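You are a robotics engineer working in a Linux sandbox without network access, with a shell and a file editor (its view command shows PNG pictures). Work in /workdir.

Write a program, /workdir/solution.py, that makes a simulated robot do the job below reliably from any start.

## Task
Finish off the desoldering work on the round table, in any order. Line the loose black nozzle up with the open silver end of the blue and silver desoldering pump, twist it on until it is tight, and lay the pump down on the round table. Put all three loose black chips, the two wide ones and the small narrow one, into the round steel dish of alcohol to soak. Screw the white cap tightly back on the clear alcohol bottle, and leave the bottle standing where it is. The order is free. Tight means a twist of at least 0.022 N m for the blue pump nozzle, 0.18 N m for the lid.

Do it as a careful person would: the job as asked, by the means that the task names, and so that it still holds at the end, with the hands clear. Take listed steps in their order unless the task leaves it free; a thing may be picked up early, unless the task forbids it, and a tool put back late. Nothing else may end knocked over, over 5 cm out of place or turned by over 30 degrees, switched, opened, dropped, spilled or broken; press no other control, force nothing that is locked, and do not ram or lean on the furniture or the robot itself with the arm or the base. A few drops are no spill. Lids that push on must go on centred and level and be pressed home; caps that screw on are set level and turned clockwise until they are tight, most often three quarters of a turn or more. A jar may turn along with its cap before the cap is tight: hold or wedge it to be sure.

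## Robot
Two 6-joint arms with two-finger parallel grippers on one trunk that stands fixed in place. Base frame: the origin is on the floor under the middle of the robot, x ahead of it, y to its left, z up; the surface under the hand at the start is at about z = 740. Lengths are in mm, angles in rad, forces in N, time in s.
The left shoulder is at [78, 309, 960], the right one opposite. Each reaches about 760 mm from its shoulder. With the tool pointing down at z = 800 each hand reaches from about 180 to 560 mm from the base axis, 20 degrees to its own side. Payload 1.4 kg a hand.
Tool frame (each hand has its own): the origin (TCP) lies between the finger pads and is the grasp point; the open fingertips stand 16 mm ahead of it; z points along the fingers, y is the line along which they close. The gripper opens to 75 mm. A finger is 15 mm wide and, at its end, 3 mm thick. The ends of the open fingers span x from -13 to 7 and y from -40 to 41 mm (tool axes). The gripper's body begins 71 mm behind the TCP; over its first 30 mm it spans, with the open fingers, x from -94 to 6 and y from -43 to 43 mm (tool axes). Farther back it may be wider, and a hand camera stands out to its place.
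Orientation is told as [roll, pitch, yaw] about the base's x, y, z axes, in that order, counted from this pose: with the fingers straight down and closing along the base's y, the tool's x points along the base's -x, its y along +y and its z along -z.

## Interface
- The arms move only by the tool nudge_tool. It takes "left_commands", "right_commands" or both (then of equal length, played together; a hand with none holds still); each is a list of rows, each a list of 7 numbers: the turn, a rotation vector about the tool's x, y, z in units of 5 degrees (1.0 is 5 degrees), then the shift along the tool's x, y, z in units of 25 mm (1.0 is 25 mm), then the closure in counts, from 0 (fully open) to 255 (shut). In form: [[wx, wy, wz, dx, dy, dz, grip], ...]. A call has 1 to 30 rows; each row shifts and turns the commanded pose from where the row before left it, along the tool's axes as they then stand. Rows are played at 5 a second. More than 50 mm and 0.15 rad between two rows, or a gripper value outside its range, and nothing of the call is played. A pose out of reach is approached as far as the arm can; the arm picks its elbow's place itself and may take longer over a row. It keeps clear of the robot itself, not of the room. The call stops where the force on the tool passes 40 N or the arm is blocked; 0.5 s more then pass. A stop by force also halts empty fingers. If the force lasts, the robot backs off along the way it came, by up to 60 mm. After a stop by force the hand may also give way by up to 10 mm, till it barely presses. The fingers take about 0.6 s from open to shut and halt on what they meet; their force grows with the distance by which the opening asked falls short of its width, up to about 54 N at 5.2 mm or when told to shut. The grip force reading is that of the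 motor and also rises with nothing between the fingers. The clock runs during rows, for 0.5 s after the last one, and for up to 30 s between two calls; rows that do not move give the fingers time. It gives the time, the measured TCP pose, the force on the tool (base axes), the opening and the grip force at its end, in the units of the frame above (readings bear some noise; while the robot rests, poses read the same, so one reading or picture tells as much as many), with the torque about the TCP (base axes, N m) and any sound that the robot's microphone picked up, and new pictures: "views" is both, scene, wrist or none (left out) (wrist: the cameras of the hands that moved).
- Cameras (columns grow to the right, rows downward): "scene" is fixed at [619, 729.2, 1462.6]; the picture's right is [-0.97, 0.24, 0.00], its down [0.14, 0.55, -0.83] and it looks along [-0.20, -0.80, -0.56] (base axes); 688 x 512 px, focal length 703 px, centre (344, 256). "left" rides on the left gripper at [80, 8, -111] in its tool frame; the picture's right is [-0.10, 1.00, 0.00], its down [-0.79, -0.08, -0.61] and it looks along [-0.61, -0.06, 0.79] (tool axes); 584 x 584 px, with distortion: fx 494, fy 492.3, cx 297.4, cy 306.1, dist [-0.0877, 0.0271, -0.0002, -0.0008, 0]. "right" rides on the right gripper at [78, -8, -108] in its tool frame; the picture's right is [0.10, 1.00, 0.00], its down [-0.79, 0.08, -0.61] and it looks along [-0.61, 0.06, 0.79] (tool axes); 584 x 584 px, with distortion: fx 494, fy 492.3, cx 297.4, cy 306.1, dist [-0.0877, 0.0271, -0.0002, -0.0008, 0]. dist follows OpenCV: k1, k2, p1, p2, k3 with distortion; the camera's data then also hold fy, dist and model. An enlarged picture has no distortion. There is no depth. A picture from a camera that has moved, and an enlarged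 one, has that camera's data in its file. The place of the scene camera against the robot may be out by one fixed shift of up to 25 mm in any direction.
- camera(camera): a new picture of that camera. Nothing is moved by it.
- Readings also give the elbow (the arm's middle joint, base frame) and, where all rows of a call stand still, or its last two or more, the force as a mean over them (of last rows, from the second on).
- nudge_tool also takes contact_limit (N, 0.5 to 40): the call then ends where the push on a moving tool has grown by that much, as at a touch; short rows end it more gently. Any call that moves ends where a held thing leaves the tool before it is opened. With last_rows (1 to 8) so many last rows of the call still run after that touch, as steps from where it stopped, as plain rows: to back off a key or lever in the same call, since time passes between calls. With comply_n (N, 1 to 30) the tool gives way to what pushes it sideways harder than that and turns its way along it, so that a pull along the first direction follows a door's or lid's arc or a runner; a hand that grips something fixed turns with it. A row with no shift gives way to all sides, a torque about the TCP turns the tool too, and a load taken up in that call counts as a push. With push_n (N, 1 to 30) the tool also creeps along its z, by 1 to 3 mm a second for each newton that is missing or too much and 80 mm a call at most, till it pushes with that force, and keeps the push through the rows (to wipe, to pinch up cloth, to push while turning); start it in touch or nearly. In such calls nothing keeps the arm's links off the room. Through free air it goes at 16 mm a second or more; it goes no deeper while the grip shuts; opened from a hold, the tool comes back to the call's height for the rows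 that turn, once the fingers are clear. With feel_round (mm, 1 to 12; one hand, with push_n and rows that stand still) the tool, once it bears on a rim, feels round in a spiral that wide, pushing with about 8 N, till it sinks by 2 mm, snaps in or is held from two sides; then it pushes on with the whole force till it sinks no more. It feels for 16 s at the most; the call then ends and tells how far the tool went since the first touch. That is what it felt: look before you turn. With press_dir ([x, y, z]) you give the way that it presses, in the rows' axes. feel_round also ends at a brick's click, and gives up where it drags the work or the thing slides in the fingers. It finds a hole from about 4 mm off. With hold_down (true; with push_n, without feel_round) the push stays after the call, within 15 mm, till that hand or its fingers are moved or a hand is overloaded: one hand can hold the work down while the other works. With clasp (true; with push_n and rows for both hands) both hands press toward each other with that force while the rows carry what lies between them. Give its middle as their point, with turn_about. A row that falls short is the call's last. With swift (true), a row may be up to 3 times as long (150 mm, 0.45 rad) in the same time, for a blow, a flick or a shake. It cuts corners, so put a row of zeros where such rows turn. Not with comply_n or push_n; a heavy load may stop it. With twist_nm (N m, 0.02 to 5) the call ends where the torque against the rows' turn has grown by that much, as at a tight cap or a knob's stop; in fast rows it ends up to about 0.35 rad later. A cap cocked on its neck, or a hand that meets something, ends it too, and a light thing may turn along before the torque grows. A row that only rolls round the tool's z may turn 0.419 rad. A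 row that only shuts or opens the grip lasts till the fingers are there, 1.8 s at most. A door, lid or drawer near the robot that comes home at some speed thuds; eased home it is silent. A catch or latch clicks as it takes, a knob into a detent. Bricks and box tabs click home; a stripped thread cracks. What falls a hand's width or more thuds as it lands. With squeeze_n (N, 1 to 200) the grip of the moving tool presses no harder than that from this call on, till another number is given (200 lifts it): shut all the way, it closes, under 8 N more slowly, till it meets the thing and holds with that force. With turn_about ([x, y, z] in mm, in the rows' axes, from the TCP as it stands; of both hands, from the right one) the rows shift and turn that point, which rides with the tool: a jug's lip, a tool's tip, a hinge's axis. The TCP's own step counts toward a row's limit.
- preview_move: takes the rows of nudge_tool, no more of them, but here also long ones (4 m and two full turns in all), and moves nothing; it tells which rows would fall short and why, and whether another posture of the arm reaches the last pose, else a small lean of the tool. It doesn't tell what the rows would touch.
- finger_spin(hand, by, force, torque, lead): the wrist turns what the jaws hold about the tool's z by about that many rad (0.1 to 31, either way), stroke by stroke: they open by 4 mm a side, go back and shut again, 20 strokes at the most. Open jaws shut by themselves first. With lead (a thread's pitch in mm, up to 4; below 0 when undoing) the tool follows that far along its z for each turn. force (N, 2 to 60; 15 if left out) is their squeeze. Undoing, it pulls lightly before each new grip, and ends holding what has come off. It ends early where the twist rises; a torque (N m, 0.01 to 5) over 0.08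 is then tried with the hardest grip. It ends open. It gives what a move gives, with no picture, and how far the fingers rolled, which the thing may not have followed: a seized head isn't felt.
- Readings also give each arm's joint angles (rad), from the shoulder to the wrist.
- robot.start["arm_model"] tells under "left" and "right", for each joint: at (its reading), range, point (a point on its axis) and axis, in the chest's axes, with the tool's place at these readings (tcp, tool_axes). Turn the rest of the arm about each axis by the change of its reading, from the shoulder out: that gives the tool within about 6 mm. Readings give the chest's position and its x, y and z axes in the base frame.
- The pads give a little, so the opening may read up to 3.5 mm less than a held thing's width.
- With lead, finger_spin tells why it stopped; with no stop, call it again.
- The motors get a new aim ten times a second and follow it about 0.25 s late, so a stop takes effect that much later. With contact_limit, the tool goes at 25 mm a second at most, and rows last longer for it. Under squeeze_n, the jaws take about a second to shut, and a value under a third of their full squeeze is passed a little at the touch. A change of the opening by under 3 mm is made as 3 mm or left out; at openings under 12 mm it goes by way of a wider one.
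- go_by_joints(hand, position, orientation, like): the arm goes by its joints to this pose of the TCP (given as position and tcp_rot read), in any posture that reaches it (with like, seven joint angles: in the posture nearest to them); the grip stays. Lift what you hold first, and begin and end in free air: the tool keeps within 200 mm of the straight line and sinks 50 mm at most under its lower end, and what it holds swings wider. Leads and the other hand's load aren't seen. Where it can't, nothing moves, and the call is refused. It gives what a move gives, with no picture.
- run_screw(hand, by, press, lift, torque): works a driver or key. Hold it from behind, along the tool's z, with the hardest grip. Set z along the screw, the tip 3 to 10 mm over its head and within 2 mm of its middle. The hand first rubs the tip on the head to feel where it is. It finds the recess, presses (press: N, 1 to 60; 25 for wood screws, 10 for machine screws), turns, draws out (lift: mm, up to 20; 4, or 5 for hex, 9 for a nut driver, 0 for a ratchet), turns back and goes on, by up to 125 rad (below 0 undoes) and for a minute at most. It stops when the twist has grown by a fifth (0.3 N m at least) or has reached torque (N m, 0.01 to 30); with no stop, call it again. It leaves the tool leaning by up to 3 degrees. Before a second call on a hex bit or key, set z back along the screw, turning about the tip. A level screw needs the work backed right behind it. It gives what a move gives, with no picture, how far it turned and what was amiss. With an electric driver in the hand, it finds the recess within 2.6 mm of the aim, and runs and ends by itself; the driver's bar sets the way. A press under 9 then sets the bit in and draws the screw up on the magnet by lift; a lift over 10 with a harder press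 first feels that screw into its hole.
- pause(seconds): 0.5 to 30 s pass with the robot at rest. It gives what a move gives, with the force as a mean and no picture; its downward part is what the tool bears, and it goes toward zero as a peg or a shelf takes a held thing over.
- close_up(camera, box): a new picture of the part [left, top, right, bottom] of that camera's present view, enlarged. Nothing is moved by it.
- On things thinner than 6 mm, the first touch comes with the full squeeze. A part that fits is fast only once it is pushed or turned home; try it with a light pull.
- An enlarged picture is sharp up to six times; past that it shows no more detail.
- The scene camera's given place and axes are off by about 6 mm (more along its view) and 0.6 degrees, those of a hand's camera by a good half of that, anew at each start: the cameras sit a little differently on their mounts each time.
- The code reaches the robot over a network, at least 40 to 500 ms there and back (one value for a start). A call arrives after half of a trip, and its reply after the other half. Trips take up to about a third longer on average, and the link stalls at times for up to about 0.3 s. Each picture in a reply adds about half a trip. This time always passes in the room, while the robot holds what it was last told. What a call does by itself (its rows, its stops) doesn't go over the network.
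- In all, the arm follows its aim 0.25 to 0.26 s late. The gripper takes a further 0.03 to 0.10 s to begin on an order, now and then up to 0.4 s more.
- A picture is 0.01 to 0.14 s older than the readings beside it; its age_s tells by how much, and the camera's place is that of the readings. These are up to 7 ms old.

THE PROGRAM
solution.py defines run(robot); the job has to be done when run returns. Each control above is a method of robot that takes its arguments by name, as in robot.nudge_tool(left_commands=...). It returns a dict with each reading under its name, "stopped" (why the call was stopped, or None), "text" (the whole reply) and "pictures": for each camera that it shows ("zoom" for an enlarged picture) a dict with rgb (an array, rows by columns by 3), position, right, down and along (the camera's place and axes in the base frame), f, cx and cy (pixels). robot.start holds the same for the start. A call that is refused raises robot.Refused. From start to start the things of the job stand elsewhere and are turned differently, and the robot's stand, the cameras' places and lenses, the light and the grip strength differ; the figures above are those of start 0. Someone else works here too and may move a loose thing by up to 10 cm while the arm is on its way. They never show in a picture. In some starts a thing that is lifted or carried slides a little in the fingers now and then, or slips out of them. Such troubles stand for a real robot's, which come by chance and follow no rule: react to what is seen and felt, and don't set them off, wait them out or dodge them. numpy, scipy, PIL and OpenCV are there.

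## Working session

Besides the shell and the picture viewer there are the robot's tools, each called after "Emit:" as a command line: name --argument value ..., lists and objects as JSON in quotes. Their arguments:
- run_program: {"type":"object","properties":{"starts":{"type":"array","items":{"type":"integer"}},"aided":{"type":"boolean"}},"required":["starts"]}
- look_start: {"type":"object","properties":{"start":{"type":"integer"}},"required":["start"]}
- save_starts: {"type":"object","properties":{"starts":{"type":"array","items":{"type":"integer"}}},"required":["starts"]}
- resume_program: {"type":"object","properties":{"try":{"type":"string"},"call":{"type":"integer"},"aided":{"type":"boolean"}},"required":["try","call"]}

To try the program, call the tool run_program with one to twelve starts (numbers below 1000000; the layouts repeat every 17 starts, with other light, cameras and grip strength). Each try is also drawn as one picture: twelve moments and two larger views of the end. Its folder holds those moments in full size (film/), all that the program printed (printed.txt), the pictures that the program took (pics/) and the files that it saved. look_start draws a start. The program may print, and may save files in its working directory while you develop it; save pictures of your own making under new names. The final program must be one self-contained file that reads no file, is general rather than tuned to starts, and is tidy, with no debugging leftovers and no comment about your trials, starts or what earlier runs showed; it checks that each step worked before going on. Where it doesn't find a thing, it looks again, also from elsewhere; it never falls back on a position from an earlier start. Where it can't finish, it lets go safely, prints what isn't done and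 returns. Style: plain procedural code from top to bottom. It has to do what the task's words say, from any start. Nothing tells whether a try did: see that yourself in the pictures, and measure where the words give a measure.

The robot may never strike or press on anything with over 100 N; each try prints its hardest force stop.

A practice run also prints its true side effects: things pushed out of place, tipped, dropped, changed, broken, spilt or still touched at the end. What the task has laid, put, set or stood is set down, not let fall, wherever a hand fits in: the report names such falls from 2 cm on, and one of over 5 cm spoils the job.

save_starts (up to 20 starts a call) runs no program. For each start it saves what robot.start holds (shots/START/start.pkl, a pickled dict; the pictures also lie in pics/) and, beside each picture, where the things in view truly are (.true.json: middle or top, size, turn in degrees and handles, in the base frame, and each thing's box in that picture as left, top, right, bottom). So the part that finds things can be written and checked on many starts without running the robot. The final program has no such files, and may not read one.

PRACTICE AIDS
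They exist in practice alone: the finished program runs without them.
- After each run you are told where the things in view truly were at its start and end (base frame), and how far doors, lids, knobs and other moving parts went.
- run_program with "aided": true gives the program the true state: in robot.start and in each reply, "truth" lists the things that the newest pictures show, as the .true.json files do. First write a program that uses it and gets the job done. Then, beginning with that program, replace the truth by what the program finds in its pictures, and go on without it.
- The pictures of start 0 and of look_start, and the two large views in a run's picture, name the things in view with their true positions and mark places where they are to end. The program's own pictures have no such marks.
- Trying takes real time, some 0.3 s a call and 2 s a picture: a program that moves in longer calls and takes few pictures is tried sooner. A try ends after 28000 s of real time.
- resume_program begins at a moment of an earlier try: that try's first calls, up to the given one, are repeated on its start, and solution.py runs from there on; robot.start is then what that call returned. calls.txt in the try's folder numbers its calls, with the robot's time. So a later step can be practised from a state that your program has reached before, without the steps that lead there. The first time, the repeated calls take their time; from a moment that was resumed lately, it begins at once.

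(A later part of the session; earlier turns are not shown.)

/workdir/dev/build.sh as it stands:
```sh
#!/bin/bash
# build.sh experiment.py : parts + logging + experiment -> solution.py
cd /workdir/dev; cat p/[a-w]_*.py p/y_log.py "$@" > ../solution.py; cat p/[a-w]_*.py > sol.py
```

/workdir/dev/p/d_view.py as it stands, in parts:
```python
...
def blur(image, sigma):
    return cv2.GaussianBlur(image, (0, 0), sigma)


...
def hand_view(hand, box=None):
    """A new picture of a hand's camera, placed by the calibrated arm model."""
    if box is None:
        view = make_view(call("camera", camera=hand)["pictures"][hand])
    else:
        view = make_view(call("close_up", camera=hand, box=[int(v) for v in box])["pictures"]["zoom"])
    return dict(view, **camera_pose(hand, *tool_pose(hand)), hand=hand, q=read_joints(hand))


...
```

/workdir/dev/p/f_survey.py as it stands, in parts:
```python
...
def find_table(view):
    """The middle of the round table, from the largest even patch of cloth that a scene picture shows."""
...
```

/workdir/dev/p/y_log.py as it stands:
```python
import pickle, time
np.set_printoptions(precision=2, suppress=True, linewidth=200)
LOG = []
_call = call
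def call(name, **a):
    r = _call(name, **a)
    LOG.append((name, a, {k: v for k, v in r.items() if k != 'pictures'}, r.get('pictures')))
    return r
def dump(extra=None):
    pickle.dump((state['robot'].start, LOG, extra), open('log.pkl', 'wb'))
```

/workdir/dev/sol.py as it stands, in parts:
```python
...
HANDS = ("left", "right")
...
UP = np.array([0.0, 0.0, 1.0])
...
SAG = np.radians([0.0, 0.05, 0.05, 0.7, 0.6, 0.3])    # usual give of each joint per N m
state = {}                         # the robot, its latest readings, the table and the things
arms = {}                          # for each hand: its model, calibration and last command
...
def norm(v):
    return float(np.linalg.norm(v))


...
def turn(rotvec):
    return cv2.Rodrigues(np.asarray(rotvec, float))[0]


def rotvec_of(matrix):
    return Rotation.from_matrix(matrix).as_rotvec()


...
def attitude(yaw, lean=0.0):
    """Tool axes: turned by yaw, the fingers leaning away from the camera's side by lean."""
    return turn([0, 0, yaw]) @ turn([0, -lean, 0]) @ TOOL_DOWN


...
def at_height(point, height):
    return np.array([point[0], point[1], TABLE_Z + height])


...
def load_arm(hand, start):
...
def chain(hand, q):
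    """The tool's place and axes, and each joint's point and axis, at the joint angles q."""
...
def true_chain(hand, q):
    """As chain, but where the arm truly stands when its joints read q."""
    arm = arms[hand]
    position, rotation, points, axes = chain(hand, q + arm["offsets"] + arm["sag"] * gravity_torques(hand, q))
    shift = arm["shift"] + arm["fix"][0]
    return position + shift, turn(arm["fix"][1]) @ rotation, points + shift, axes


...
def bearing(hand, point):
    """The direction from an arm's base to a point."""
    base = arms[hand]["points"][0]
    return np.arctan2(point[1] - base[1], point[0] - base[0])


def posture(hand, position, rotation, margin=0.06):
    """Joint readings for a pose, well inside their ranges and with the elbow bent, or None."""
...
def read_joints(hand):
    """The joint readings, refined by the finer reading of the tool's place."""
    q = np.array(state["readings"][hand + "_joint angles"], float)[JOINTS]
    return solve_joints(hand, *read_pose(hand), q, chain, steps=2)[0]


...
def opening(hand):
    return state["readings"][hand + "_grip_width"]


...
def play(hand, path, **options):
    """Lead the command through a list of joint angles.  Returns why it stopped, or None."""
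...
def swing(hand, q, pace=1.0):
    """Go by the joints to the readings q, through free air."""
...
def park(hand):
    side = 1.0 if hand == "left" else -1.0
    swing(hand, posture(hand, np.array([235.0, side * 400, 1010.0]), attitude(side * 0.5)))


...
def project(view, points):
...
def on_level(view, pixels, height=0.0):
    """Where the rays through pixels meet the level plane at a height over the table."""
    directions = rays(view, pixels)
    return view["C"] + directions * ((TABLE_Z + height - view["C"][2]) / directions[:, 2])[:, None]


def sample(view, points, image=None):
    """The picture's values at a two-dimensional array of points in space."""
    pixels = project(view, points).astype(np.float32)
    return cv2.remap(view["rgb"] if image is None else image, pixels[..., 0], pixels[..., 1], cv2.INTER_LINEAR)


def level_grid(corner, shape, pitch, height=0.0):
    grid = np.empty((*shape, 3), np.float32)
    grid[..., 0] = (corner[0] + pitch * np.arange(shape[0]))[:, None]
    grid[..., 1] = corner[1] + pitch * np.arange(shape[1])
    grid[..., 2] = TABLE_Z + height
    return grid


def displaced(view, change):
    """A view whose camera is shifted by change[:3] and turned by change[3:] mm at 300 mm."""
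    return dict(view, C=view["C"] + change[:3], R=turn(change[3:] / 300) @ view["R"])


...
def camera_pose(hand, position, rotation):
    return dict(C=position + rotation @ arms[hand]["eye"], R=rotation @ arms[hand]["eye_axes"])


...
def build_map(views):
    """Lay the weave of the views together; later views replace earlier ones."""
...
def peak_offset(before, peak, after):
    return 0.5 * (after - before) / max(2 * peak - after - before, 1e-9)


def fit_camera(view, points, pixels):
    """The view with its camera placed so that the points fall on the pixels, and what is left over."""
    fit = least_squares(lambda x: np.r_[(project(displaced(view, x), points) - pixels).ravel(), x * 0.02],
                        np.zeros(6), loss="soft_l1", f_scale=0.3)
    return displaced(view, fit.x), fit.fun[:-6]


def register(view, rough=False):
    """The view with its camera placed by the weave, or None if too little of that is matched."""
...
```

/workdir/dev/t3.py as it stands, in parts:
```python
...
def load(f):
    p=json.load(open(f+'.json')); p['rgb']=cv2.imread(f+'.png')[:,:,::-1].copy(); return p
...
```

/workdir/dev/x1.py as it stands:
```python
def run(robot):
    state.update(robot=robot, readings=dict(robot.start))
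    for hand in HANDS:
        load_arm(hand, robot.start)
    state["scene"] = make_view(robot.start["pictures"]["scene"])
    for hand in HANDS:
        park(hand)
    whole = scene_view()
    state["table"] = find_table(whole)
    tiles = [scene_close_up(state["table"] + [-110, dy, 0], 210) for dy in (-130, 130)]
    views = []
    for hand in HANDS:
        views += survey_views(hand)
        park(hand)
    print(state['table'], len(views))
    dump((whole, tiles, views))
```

View /workdir/dev/v.png

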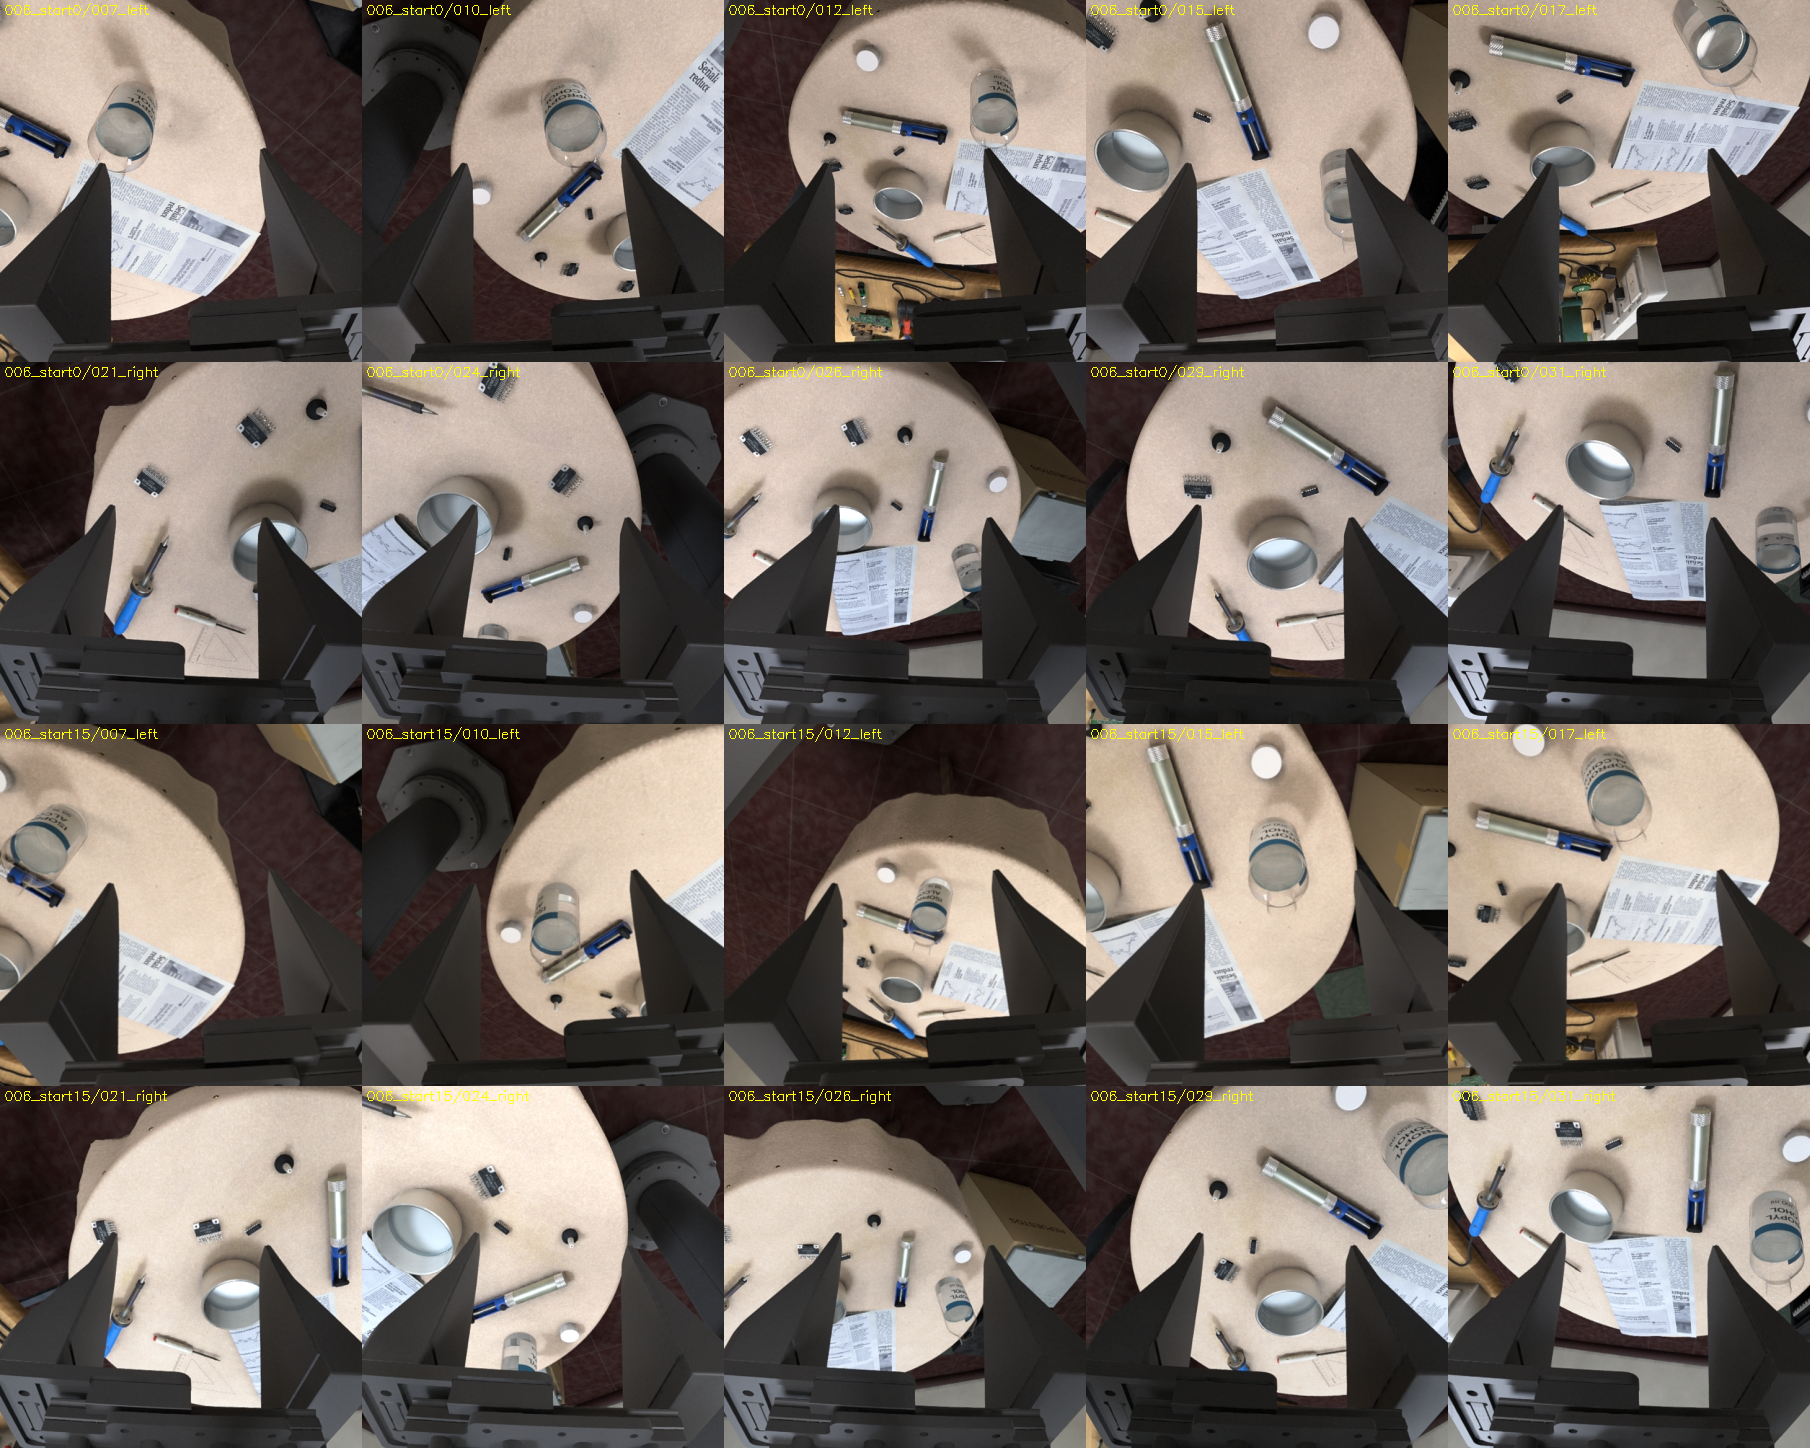

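```bash
cd /workdir/dev; cat >> p/f_survey.py <<'E'
FINGERTIP = np.array([5.0, 1.6, 15.0])    # the point that find_fingertips sees; y is counted from the pad


def find_fingertips(hand, views):
    """Pixels of the two open fingertips, which stay dark while the background changes."""
    grey = np.max([view["rgb"].mean(2) for view in views], 0).astype(np.float32)
    view = dict(views[0], C=arms[hand]["eye"], R=arms[hand]["eye_axes"])
    tips = []
    for side in (-1, 1):
        u, v = project(view, fingertip(side, 75.0)).astype(int)
        window = cv2.resize(grey[v - 45:v + 45, u - 45:u + 45], None, fx=4, fy=4, interpolation=cv2.INTER_CUBIC)
        dark = window < (np.percentile(window, 2) + np.percentile(window, 70)) / 2
        _, labels = cv2.connectedComponents(dark.astype(np.uint8))
        rows, columns = np.nonzero(labels == np.bincount(labels[-1][dark[-1]]).argmax())
        end = rows < rows.min() + 24
        tips.append([(columns[end].mean() - 1.5) / 4 + u - 45, (rows[end].mean() - 1.5) / 4 + v - 45])
    return np.array(tips)


def fingertip(side, width):
    return np.array([FINGERTIP[0], side * (width / 2 + FINGERTIP[1]), FINGERTIP[2]])


def calibrate_eye(hand, views):
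    """Find where the camera sits on its hand from where it sees the fingertips."""
    arm = arms[hand]
    tips = np.array([fingertip(side, opening(hand)) for side in (-1, 1)])
    pixels = find_fingertips(hand, views)
    view = dict(views[0], C=arm["eye"], R=arm["eye_axes"])
    fit = least_squares(lambda x: np.r_[(project(displaced(view, x), tips) - pixels).ravel() / 0.5, x / 2.2], np.zeros(6))
    if np.abs(fit.x).max() < 10:
        view = displaced(view, fit.x)
        arm["eye"], arm["eye_axes"] = view["C"], view["R"]


def level_scene(views):
    """Tilt the scene camera until the table is a true plane to all the hand pictures."""
    scene = state["scene"]
    scene_pixels = [project(scene, view["points"]) for view in views]

    def refit(tilt):
        tilted = displaced(scene, np.r_[0, 0, 0, tilt, 0])
        return tilted, [fit_camera(view, on_level(tilted, pixels), view["pixels"])
                        for view, pixels in zip(views, scene_pixels)]

    fit = least_squares(lambda tilt: np.concatenate([rest for _, rest in refit(tilt - 100)[1]]), np.full(2, 100.0),
                        diff_step=0.003, loss="soft_l1", f_scale=0.3, max_nfev=4)
    state["scene"], fits = refit(fit.x - 100)
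    return [view for view, _ in fits]


def calibrate_arms(views):
    """Fit the joints' offsets and give, and the map's place and scale, to the placed hand pictures."""
    middle = state["table"]
    spreads = np.r_[np.radians([2.0, 2.0, 2.0, 3.0, 3.0, 3.0]), np.radians([0.01, 0.08, 0.08, 0.4, 0.4, 0.3]), 1.0, 1.0]

    def apply(x):
        for hand, values in zip(HANDS, x[5:].reshape(2, -1) * spreads):
            arms[hand].update(offsets=values[:6], sag=SAG + values[6:12], shift=np.r_[values[12:], 2 * x[4]])
        spin = turn(0.02 * x[3] * UP)
        return lambda view: dict(view, C=middle + (1 + 0.05 * x[0]) * spin @ (view["C"] - middle) + np.r_[30 * x[1:3], 0],
                                 R=spin @ view["R"])

    def misfit(x):
        to_base = apply(x)
        errors = [x]
        for view in map(to_base, views):
            model = camera_pose(view["hand"], *true_chain(view["hand"], view["q"])[:2])
            errors += [(view["C"] - model["C"]) / 1.0, cv2.Rodrigues(view["R"] @ model["R"].T)[0].ravel() / 0.004]
        return np.concatenate(errors)

    fit = least_squares(misfit, np.zeros(5 + 2 * len(spreads)), loss="soft_l1", f_scale=2.0, max_nfev=12)
    to_base = apply(fit.x)
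    state["scene"] = to_base(state["scene"])
    state["fit"] = fit
    return [to_base(view) for view in views]


def calibrate(scene_views, hand_views):
    for hand in HANDS:
        calibrate_eye(hand, [view for view in hand_views if view["hand"] == hand])
    build_map(scene_views)
    placed = [view for view in (register(view, rough=True) for view in hand_views) if view is not None]
    placed = calibrate_arms(level_scene(placed))
    scene_views = [dict(view, C=state["scene"]["C"], R=state["scene"]["R"]) for view in scene_views]
    build_map(scene_views)
    return scene_views, placed


E
./build.sh x1.py; cat > t7.py <<'E'
from sol import *
import pickle,json,sys,time
np.set_printoptions(precision=2,suppress=True,linewidth=200)
E=[]
for s in range(17):
  try: st,LOG,(whole,tiles,views)=pickle.load(open(f'../runs/006_start{s}/log.pkl','rb'))
  except FileNotFoundError: continue
  state.update(readings=dict(st))
  for h in HANDS:
    load_arm(h,st); e0=arms[h]['eye'].copy()
    vs=[v for v in views if v['hand']==h]
    px=find_fingertips(h,vs); calibrate_eye(h,vs)
    v=dict(vs[0],C=arms[h]['eye'],R=arms[h]['eye_axes'])
    print(s,h,px.ravel(),e0,arms[h]['eye']-e0, (project(v,np.array([fingertip(k,75) for k in(-1,1)]))-px).ravel()); E.append(np.r_[(arms[h]['eye']-e0)*[1,1 if h=='left' else -1,1],arms[h]['eye']*[1,1 if h=='left' else -1,1]])
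print(np.mean(E,0),np.std(E,0))
E
python3 t7.py
```

```text
0 left [163.71 265.66 425.5  241.97] [  80.33    7.98 -110.68] [0.59 0.94 0.89] [-0.15 -0.1   0.17  0.08]
0 right [179.22 232.97 428.43 253.26] [  78.38   -8.16 -108.2 ] [ 4.07 -1.6  -9.34] [-0.49 -0.07  0.47  0.11]
1 left [171.24 268.28 420.45 247.59] [  80.03    7.57 -109.67] [ 5.78  1.43 -5.75] [-0.25  0.03  0.26 -0.05]
1 right [170.31 224.8  438.74 246.79] [  80.58   -6.64 -111.08] [-4.7  -2.09  1.48] [ 0.08 -0.02 -0.12  0.06]
3 left [166.94 252.81 441.7  228.62] [  80.92    7.75 -110.64] [-5.08 -2.18  4.72] [ 0.16 -0.07 -0.18  0.09]
3 right [168.5  247.3  425.76 268.52] [  80.34   -6.84 -111.07] [ 3.08 -1.4  -0.48] [-0.07 -0.02  0.06 -0.01]
5 left [157.32 266.32 429.2  242.54] [  80.11    7.72 -110.5 ] [-1.68  0.83  5.2 ] [ 0.15 -0.07 -0.13  0.04]
5 right [174.5  245.41 427.42 265.05] [  81.24   -8.24 -111.07] [ 2.91 -1.17 -2.98] [-0.13 -0.09  0.12  0.09]
7 left [168.1  262.09 427.23 241.32] [  80.32    7.95 -110.69] [ 1.44  0.17 -1.06] [ 0.11  0.05 -0.12 -0.06]
7 right [180.8  236.35 437.39 259.61] [  80.84   -7.48 -110.78] [ 0.43 -3.37 -2.58] [ 0.05  0.11 -0.09 -0.09]
8 left [159.62 255.09 432.45 232.34] [  80.41    7.95 -110.97] [-4.21 -0.03  4.42] [ 0.17  0.01 -0.16  0.  ]
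8 right [157.54 242.11 418.26 263.02] [  80.07   -7.45 -111.1 ] [1.39 1.64 0.12] [-0.   -0.04  0.03  0.03]
10 left [167.42 264.23 424.64 242.29] [  80.37    7.61 -111.1 ] [ 1.88  0.8  -1.26] [-0.06 -0.01  0.07 -0.  ]
10 right [171.1  221.37 430.06 243.82] [  80.99   -7.34 -111.04] [-3.18 -1.12 -3.51] [-0.06  0.06  0.04  0.01]
11 left [171.85 247.09 432.36 225.19] [  79.84    8.17 -110.79] [-1.77 -1.39 -2.46] [-0.21  0.04  0.2   0.01]
11 right [165.62 242.57 418.7  265.46] [  80.85   -8.74 -110.95] [ 2.88  1.55 -3.17] [-0.29  0.07  0.31 -0.08]
13 left [164.05 257.82 414.38 237.56] [  79.77    7.49 -110.88] [ 3.39  2.5  -5.66] [-0.19  0.08  0.22 -0.07]
13 right [160.11 243.88 429.54 266.55] [  80.78   -8.49 -110.75] [-1.19  0.98  4.48] [ 0.13  0.02 -0.12 -0.04]
15 left [177.25 259.22 439.78 237.51] [  80.12    8.06 -111.04] [ 0.11 -2.72  0.58] [-0.16  0.04  0.13 -0.04]
15 right [182.88 239.07 431.7  259.5 ] [  79.9    -8.46 -110.23] [ 4.02 -2.6  -6.43] [-0.42 -0.03  0.39  0.03]
[   0.51    0.48   -1.14   80.82    8.28 -111.8 ] [3.08 1.67 3.92 2.89 1.55 3.61]
```

```bash
cd /workdir/dev; sed -i 's|ravel() / 0.5, x / 2.2\], np.zeros(6))|ravel() / 0.3, x[:3] / 4, x[3:] / 1.5], np.zeros(6))|; s/if np.abs(fit.x).max() < 10:/if np.abs(fit.x).max() < 20:/' p/f_survey.py; ./build.sh x1.py; cat > t8.py <<'E'
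from sol import *
import pickle,json,sys,time,os
np.set_printoptions(precision=2,suppress=True,linewidth=200)
os.makedirs('cal',exist_ok=True)
for s in range(17):
  try: st,LOG,(whole,tiles,views)=pickle.load(open(f'../runs/006_start{s}/log.pkl','rb'))
  except FileNotFoundError: continue
  state.update(readings=dict(st),scene=whole,table=find_table(whole))
  for h in HANDS: load_arm(h,st)
  t=time.time()
  sv,placed=calibrate([whole]+tiles,views)
  f=state.pop('fit'); r=f.fun[33:].reshape(-1,6)
  print(s,round(time.time()-t,1),[len(v['points']) for v in placed],'gauge',f.x[:5]*[5,30,30,1.15,2],'rms',r[:,:3].std().round(2),(r[:,3:].std()*0.229).round(2),'tilt',np.degrees(rotvec_of(state['scene']['R']@whole['R'].T)))
  pickle.dump((state,arms,sv,placed),open(f'cal/{s}.pkl','wb'))
E
python3 t8.py
```

```text
0 11.3 [194, 230, 191, 192, 175, 189, 201, 164, 197, 189] gauge [ -0.59  10.15 -25.94  -0.9   -0.19] rms 0.49 0.16 tilt [ 0.2   0.09 -0.9 ]
1 11.0 [215, 249, 204, 210, 195, 168, 177, 174, 179, 162] gauge [-0.22  5.84 20.43  1.31 -0.78] rms 0.54 0.24 tilt [ 0.04 -0.21  1.31]
3 10.9 [65, 134, 114, 109, 124, 154, 179, 137, 196, 137] gauge [-0.88  4.16  2.68 -0.04  0.37] rms 0.46 0.16 tilt [ 0.51 -0.28 -0.04]
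5 11.6 [108, 175, 151, 167, 164, 212, 220, 172, 187, 179] gauge [ -0.38 -14.54  -5.3   -0.84   0.64] rms 0.43 0.17 tilt [-0.45  0.04 -0.84]
7 8.9 [114, 217, 172, 160, 193, 224, 226, 209, 220, 216] gauge [-0.72 13.12 16.9   1.27  0.01] rms 0.39 0.15 tilt [-0.54  0.35  1.27]
8 6.5 [163, 203, 123, 189, 161, 187, 202, 155, 203, 185] gauge [-0.9  11.2  14.7   1.1   0.17] rms 0.63 0.16 tilt [-0.26  0.05  1.1 ]
10 9.0 [131, 229, 161, 166, 155, 149, 157, 132, 146, 166] gauge [ -0.14 -13.05  37.16   2.42  -0.74] rms 0.78 0.26 tilt [-0.07 -0.76  2.41]
11 10.6 [106, 160, 120, 119, 112, 196, 218, 186, 162, 154] gauge [  0.99 -12.53   8.07   1.1   -0.03] rms 0.87 0.2 tilt [-0.58 -0.64  1.09]
13 8.0 [202, 212, 153, 210, 191, 200, 235, 162, 171, 175] gauge [ -1.32 -12.32  -7.32  -0.86   0.21] rms 0.55 0.15 tilt [-0.08  0.25 -0.85]
15 10.5 [161, 218, 125, 155, 165, 176, 137, 142, 173, 180] gauge [  1.35  -7.88 -11.4    0.73   0.23] rms 0.39 0.15 tilt [-0.73  0.82  0.73]
```

```bash
cd /workdir/dev; sed -i 's/spin = turn(0.02 \* x\[3\] \* UP)/spin = turn(0.01 * x[3] * UP)/' p/f_survey.py; cat > ld.py <<'E'
from sol import *
import sol,pickle,json,sys,time,os,glob
np.set_printoptions(precision=2,suppress=True,linewidth=200)
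def load(s):
    st,ar,sv,pl=pickle.load(open(f'cal/{s}.pkl','rb'))
    state.clear();state.update(st);arms.clear();arms.update(ar)
    return sv,pl
def truth(s):
    return {t['name']:t for t in json.load(open(f'../shots/{s%17}/pics/000_scene.true.json'))['things']}
STARTS=sorted(int(f[4:-4]) for f in glob.glob('cal/*.pkl'))
def save(ims,cols,name='v.png'):
    ims=[np.dstack([i]*3) if i.ndim==2 else i for i in ims]
    h=max(i.shape[0] for i in ims);w=max(i.shape[1] for i in ims)
    M=np.zeros(((len(ims)+cols-1)//cols*h,cols*w,3),np.uint8)
    for k,i in enumerate(ims): M[k//cols*h:k//cols*h+i.shape[0],k%cols*w:k%cols*w+i.shape[1]]=np.clip(i,0,255)
    cv2.imwrite(name,M[:,:,::-1])
E
cat > t9.py <<'E'
from ld import *
out=[]
for s in (0,11,13,15):
    sv,pl=load(s)
    g=level_grid(state['table'][:2]-[310,330],(480,800),0.8,4)
    A=[]
    for v in pl+sv[1:]:
        o=sample(v,g).astype(np.float32)
        m=np.ones(v['rgb'].shape[:2],np.uint8)
        if 'hand' in v:
            mx=np.max([w['rgb'].mean(2) for w in pl if w['hand']==v['hand']],0)
            d=(mx<90); d[:200]=0; d[490:]=1
            m=1-cv2.dilate(d.astype(np.uint8),np.ones((9,9)))
        m[:2]=0;m[-2:]=0;m[:,:2]=0;m[:,-2:]=0
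        ok=sample(v,g,m.astype(np.float32))>0.99
        c=np.median(o[ok&(o.mean(2)>100)],0)
        o=o/c*170; o[~ok]=np.nan; A.append(o)
    out.append(np.nan_to_num(np.nanmedian(A,0)))
save(out,2)
E
python3 t9.py 2>/dev/null
```

```text
(no output)
```

View /workdir/dev/v.png

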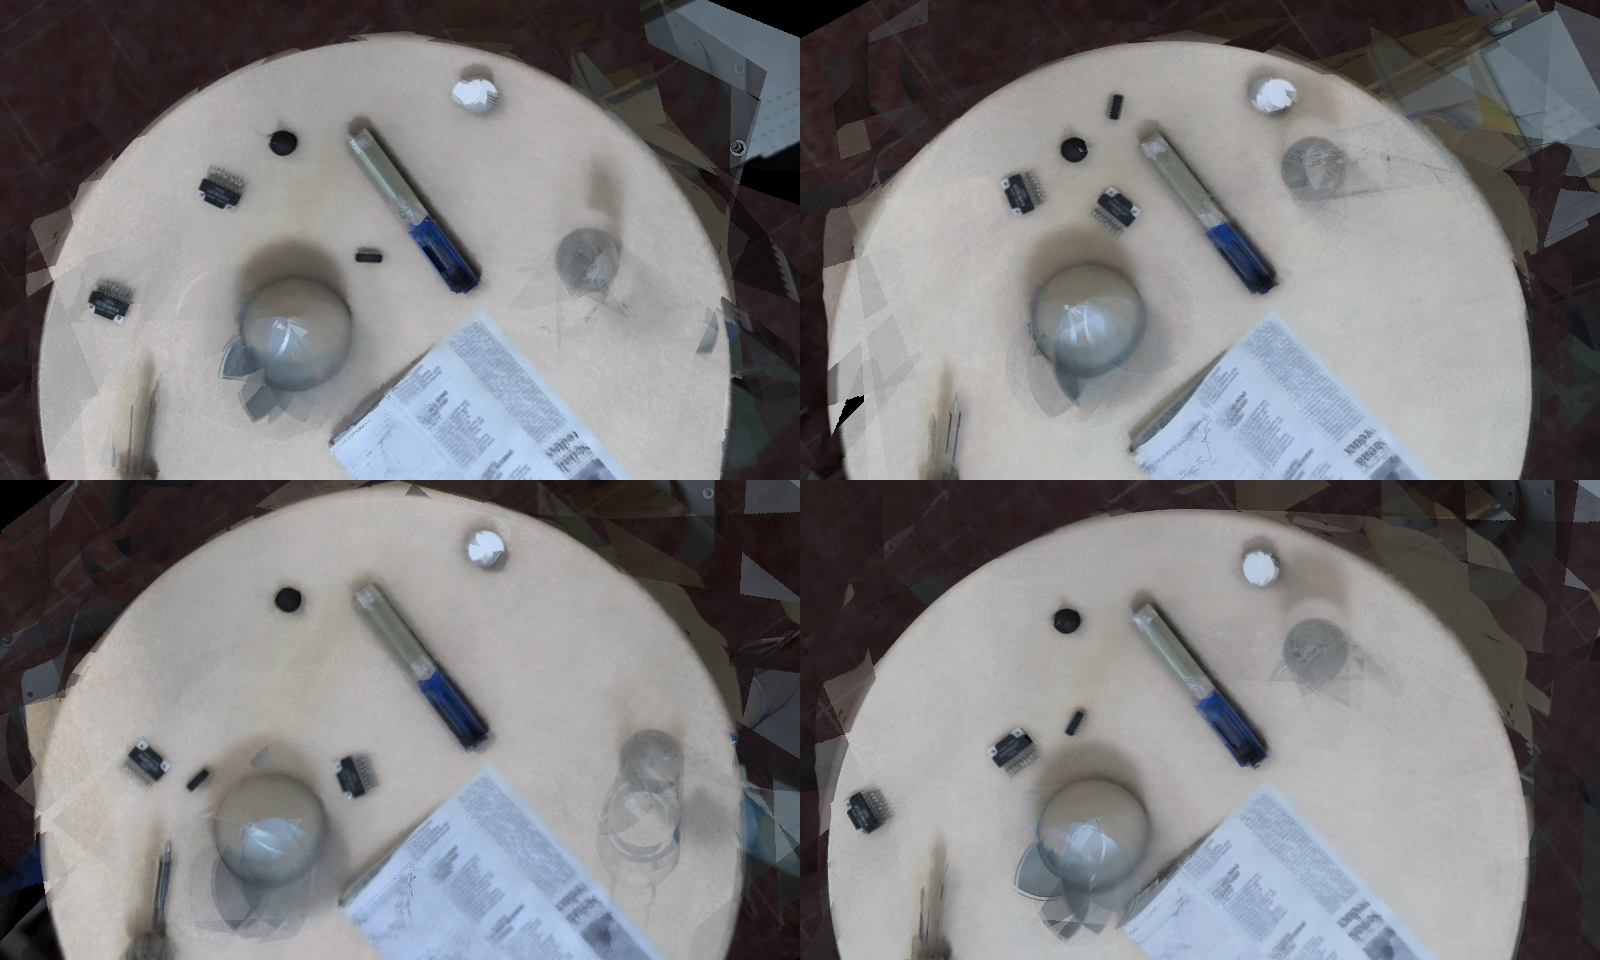

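```bash
cd /workdir/dev; cat > p/g_find.py <<'E'
# ---------------------------------------------------------------- finding things

FINGER = np.array([[16, -6, 3], [4, -16, 4.5], [-8, -27, 6.5], [-20, -38, 12], [-31, -47, 17],
                   [-43, -68, 22], [-50, -92, 25], [-70, -92, 25]], float)    # z, back x, thickness


def finger_corners(side, width):
    return np.array([[x, side * (width / 2 + y), z] for z, back, thick in FINGER for x in (7, back) for y in (0, thick)])


def prepare(view):
    """Add the picture with the cloth's colour as white, and the part that the own gripper leaves free."""
    rows, columns = view["rgb"].shape[:2]
    free = np.zeros((rows, columns), np.uint8)
    free[3:-3, 3:-3] = 1
    if "hand" in view:
        own = dict(view, C=arms[view["hand"]]["eye"], R=arms[view["hand"]]["eye_axes"])
        body = np.array([[x, y, -58] for x in (7, -40) for y in (-70, 70)], float)
        for corners in (finger_corners(-1, view["width"]), finger_corners(1, view["width"]), body):
            hull = cv2.convexHull(project(own, corners).astype(np.int32))
            cv2.fillConvexPoly(free, hull, 0)
            cv2.polylines(free, [hull], True, 0, 7)
    grid = state["map"]["grid"][::8, ::8]
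    colours = sample(view, grid)[(sample(view, grid, free) > 0) & (state["map"]["known"][::8, ::8] > 0)]
    colours = colours if len(colours) > 30 else view["rgb"].reshape(-1, 3)
    cloth = np.median(colours[colours.mean(1) >= np.percentile(colours.mean(1), 40)], 0)
    return dict(view, tone=(view["rgb"] / cloth).astype(np.float32), free=free.astype(np.float32))


def region(middle, reach, pitch, height):
    count = 2 * int(reach / pitch) + 1
    return level_grid(np.asarray(middle[:2]) - pitch * (count // 2), (count, count), pitch, height)


def ring_score(view, grid, radius, pitch):
    """For each point of a level grid, how well edges run along a circle round it, and how much of that shows."""
    tone = np.log(blur(sample(view, grid, view["tone"]), 0.8) + 0.1)
    free = cv2.erode((sample(view, grid, view["free"]) > 0.99).astype(np.float32), np.ones((5, 5)))
    gx, gy = (cv2.Sobel(tone, -1, *order, scale=1 / 8) for order in ((0, 1), (1, 0)))
    xx, yy, xy = (gx * gx).sum(2), (gy * gy).sum(2), (gx * gy).sum(2)
    weight = free / (xx + yy + 0.035 ** 2)
    offsets = np.arange(-int(radius / pitch) - 3, int(radius / pitch) + 4) * pitch
    x, y = np.meshgrid(offsets, offsets, indexing="ij")
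    ring = np.exp(-0.5 * ((np.hypot(x, y) - radius) / (0.7 * pitch)) ** 2).astype(np.float32)
    ring /= ring.sum()
    angle = 2 * np.arctan2(y, x)

    def correlate(image, kernel):
        return cv2.filter2D(image, -1, kernel.astype(np.float32), borderType=cv2.BORDER_CONSTANT)

    score = correlate((xx - yy) * weight, ring * np.cos(angle)) + correlate(2 * xy * weight, ring * np.sin(angle))
    return score, correlate(free, ring)


def best_point(score, grid):
    """The grid's point with the highest score, finer than the grid, and that score."""
    i, j = np.unravel_index(score[1:-1, 1:-1].argmax(), (len(score) - 2, score.shape[1] - 2))
    i, j = i + 1, j + 1
    steps = np.clip([peak_offset(*score[i - 1:i + 2, j]), peak_offset(*score[i, j - 1:j + 2])], -1, 1)
    return at_height(grid[i, j, :2] + steps * (grid[1, 0, 0] - grid[0, 0, 0]), 0), float(score[i, j])


def find_rings(views, rings, middle, reach, pitch):
    """The place of an upright round thing with edges at rings (height, radius), and how clearly it shows."""
    margin = max(radius for _, radius in rings) + 3 * pitch
    total = shown = 0
    for height, radius in rings:
        grid = region(middle, reach + margin, pitch, height)
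        for view in views:
            score, seen = ring_score(view, grid, radius, pitch)
            total, shown = total + score, shown + seen
    score = total / (shown + 0.15 * len(rings) * np.sqrt(len(views)))
    score[np.linalg.norm(grid[..., :2] - middle[:2], axis=2) > reach] = 0
    return best_point(score, grid)


E
sed -i 's/hand=hand, q=read_joints(hand))/hand=hand, q=read_joints(hand), width=opening(hand))/' p/d_view.py; ./build.sh x1.py
cat >> ld.py <<'E'
def loadp(s):
    sv,pl=load(s)
    return [prepare(v) for v in sv[1:]],[prepare(dict(v,width=75)) for v in pl]
E
cat > t10.py <<'E'
from ld import *
for s in (0,11):
    sv,pl=loadp(s);T=truth(s);V=sv+pl
    for name,h0,r0,hs,rs in (('wash dish',46,43,np.arange(42,50,1.),np.arange(39,46,.5)),('lid',16,13.5,np.arange(13,19,1.),np.arange(12,15.5,.5)),('blue pump nozzle',5,10,np.arange(0,14,1.),np.arange(6,11.5,.5)),('alcohol bottle',70,26,np.arange(0,140,3.),np.arange(9,28,1.))):
        c=np.array(T[name]['centre']);p,sc=find_rings(V,[(h0,r0)],c,25,1.0);print(s,name,p-c,sc)
        if s: continue
        A=np.zeros((len(hs),len(rs)))
        for i,h in enumerate(hs):
            for j,r in enumerate(rs):
                if name=='alcohol bottle' and (r<22 and h<100 or r>20 and h>118): continue
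                A[i,j]=find_rings(V,[(h,r)],p,2.5,0.7)[1]
        from scipy.ndimage import maximum_filter
        for i,j in np.argwhere((A==maximum_filter(A,3))&(A>0.12)): print('    h',hs[i],'r',rs[j],A[i,j].round(2))
E
time python3 t10.py
```

```text
0 wash dish [  7.5  -10.06 -23.  ] 0.7396993492600107
    h 45.0 r 42.5 0.76
    h 46.0 r 41.0 0.77
    h 46.0 r 44.0 0.71
0 lid [12.08 -7.19 -8.  ] 0.8548418898407172
    h 16.0 r 13.5 0.85
0 blue pump nozzle [  9.26  -8.18 -13.  ] 0.6584699586799523
    h 3.0 r 11.0 0.7
    h 10.0 r 6.0 0.2
    h 12.0 r 6.0 0.21
0 alcohol bottle [ 12.89  -8.61 -66.  ] 0.6121813115531368
    h 6.0 r 27.0 0.37
    h 18.0 r 26.0 0.23
    h 30.0 r 23.0 0.17
    h 33.0 r 27.0 0.23
    h 39.0 r 27.0 0.24
    h 51.0 r 27.0 0.29
    h 66.0 r 27.0 0.66
    h 72.0 r 24.0 0.61
    h 93.0 r 26.0 0.39
    h 111.0 r 10.0 0.18
    h 114.0 r 12.0 0.18
    h 120.0 r 9.0 0.16
11 wash dish [  1.2    5.73 -23.  ] 0.7153300158853191
11 lid [ 1.36  1.96 -8.  ] 0.8805304573099548
11 blue pump nozzle [  2.55   4.15 -13.  ] 0.6820764787784771
11 alcohol bottle [ -1.01   2.   -66.  ] 0.6169434341828464
real	0m42.429s
user	0m41.046s
sys	0m0.268s
```

```bash
cd /workdir/dev; cat > x2.py <<'E'
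def run(robot):
    state.update(robot=robot, readings=dict(robot.start))
    for hand in HANDS:
        load_arm(hand, robot.start)
    rng=np.random.default_rng(0); rec=[]
    for hand,P in (('right',[380,-150,850]),('left',[420,200,950])):
        park('left');park('right')
        q0=posture(hand,np.array(P,float),attitude(bearing(hand,P)))
        swing(hand,q0); prev=q0
        for i in range(45):
            sc=[0.03,0.012,0.005][i//15]
            q=q0+rng.normal(size=6)*sc
            if i%15>=10:
                amp=np.array([.02,.02,.02,.02,.02,.02])
                play(hand,[q+amp*k for k in (1,1,-.75,-.75,.55,.55,-.4,-.4,.25,.25,-.12,-.12,0)])
            else: play(hand,[q])
            r=state['readings']; qq=read_joints(hand); p,R,pt,ax=chain(hand,qq)
            tau=np.cross(ax,p-pt)@np.array(r[hand+'_force'])/1000+ax@np.array(r[hand+'_moment'])
            rec.append((hand,i,q,qq,tau,p-chain(hand,q)[0]))
    dump(rec)
E
./build.sh x2.py
```

```text
(no output)
```

Emit:
run_program --starts '[0]' --aided true

```text
start 0: the program ran to its end; ended at 157 s after 96 calls; force stops 0; side effects: none; picture: runs/007_start0/film.png
truly, at the start (base frame, mm): alcohol bottle middle [421.0, 126.0, 806.0], turned 173.0 degrees; salvaged KVM3618T driver chip middle [370.0, -169.0, 742.0], turned -114.0 degrees; wash dish middle [484.0, -107.0, 763.0], turned 86.0 degrees; salvaged KVM3618 driver chip middle [461.0, -257.0, 742.0], turned -111.0 degrees; logic chip middle [423.0, -49.0, 743.0], turned 88.0 degrees; blue desoldering pump middle [384.0, -14.0, 750.0], turned -52.0 degrees; round table top [530.0, -35.0, 740.0], turned -45.0 degrees; blue pump nozzle middle [332.0, -120.0, 753.0], turned -45.0 degrees; blue pump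 release button middle [395.0, -6.0, 761.0], slid to -0.0 (shut 0.0, open 2.0); lid middle [290.0, 35.0, 748.0], turned -45.0 degrees; blue pump plunger middle [434.0, 24.0, 753.0], slid to -0.0 (shut 0.0, open 26.0); blue soldering iron middle [624.0, -232.0, 755.0], turned -97.0 degrees; white pocket screwdriver middle [650.0, -110.0, 746.0], turned 174.0 degrees
truly, at the end (base frame, mm): alcohol bottle middle [421.0, 126.0, 806.0], turned 173.0 degrees; wash dish middle [484.0, -107.0, 763.0], turned 86.0 degrees; salvaged KVM3618 driver chip middle [461.0, -257.0, 742.0], turned -111.0 degrees; blue desoldering pump middle [384.0, -14.0, 750.0], turned -52.0 degrees; round table top [530.0, -35.0, 740.0], turned -45.0 degrees; blue pump plunger middle [434.0, 24.0, 753.0], slid to -0.0 (shut 0.0, open 26.0); lid middle [290.0, 35.0, 748.0], turned -45.0 degrees; newspaper middle [621.0, 65.0, 744.0], its own corners [[462.0, 41.0, 740.0], [489.0, 11.0, 740.0], [687.0, 191.0, 740.0], [661.0, 221.0, 740.0]], 57% lying open; set square middle [731.0, -68.0, 741.0], turned -45.0 degrees
truly, parts that move: blue pump release button slides from 0 (shut) to 2 (open) mm: -0 at the start, -0 to -0 on the way, -0 at the end; blue pump plunger slides from 0 (shut) to 26 (open) mm: -0 at the start, -0 to -0 on the way, -0 at the end
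```

```bash
cd /workdir/dev; cat > t11.py <<'E'
import pickle,numpy as np,glob
np.set_printoptions(precision=2,suppress=True,linewidth=200)
st,LOG,rec=pickle.load(open(glob.glob('../runs/007*/log.pkl')[0],'rb'))
for h in('right','left'):
    R=[r for r in rec if r[0]==h]
    e=np.array([r[2]-r[3] for r in R])*1000;tau=np.array([r[4] for r in R]);dq=np.diff([r[3] for r in R],axis=0,prepend=[R[0][3]])*1000
    plain=np.array([r[1]%15<10 for r in R])
    for j in range(6):
        k=np.polyfit(e[:,j],tau[:,j],1)
        print(h,j,'Kp',(k*1000).round(1),'res',np.std(np.polyval(k,e[:,j])-tau[:,j]).round(3),'pos',np.percentile(e[plain&(dq[:,j]>2),j],[0,50,100]),'neg',np.percentile(e[plain&(dq[:,j]<-2),j],[0,50,100]),'dither',e[~plain,j].mean().round(1),e[~plain,j].std().round(1))
    print(np.array([r[5] for r in R])[~plain].T)
E
python3 t11.py
```

```text
right 0 Kp [-17.1  32. ] res 0.169 pos [1.45 4.48 5.86] neg [-7.19 -4.8   0.3 ] dither -0.4 1.8
right 1 Kp [-7.1 39.6] res 0.542 pos [ 1.7   4.61 13.52] neg [-22.83 -15.97  -5.67] dither -4.3 3.4
right 2 Kp [-65.1 -97.5] res 1.183 pos [-6.16  2.51 19.84] neg [-8.33 -1.98  0.52] dither 0.4 4.9
right 3 Kp [-98.1 -54.9] res 0.713 pos [-1.11  7.36 12.8 ] neg [-12.08  -2.76   1.52] dither -0.4 3.8
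right 4 Kp [ -2.5 -23.4] res 0.091 pos [-3.78  3.12  8.37] neg [-8.3  -3.62  2.19] dither -0.5 1.6
right 5 Kp [-6.3  0.7] res 0.052 pos [-3.85  0.9   8.78] neg [-11.09  -5.41  -0.81] dither -0.9 2.6
[[-0.   -1.95 -1.44 -0.26  0.28 -0.98  1.16 -0.05 -0.89 -2.63 -1.09 -0.87 -0.2   1.57  0.43]
 [-0.07  0.63 -0.52 -0.35  0.18  0.37 -0.57 -0.48 -0.45 -0.18 -0.87 -0.53 -0.29  0.18  1.42]
 [-0.39 -0.19 -0.83 -0.39 -2.09 -2.85 -0.41 -3.23 -1.31 -3.45 -1.66 -0.28 -1.64 -0.15 -1.18]]
left 0 Kp [-26.7  -0.9] res 0.239 pos [-2.54  4.07  7.86] neg [-8.02 -3.69 -1.71] dither -0.3 1.5
left 1 Kp [-8.5 19.7] res 0.607 pos [-14.     9.83  19.64] neg [-21.69 -10.97  11.92] dither -2.0 2.5
left 2 Kp [ -53.2 -317.6] res 1.298 pos [-10.93  -2.27  11.29] neg [-15.66  -2.75   2.52] dither -1.3 3.3
left 3 Kp [ -74.2 -206. ] res 0.979 pos [-6.11  1.16  6.93] neg [-8.68 -0.61  5.67] dither 0.2 3.3
left 4 Kp [-6.  -7.4] res 0.113 pos [0.92 4.6  8.34] neg [-8.11 -2.51  1.56] dither 0.2 1.4
left 5 Kp [-10.4  -5.6] res 0.052 pos [0.05 3.01 7.32] neg [-7.91 -3.91 -2.16] dither -0.4 1.8
[[-0.01  0.27 -1.29  0.43 -0.45 -0.85  0.23 -0.32  0.11 -0.04  0.81 -0.47 -1.49 -0.65 -0.58]
 [-0.54  0.81 -0.08  0.45  0.19 -0.45 -0.97 -0.5  -0.73 -0.25  0.19 -0.63  0.66 -0.2   0.94]
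 [-0.97 -0.9  -2.02 -0.54 -0.28 -2.13 -0.06  0.41 -1.47 -1.37 -1.03 -0.46 -0.07 -0.97 -2.94]]
```

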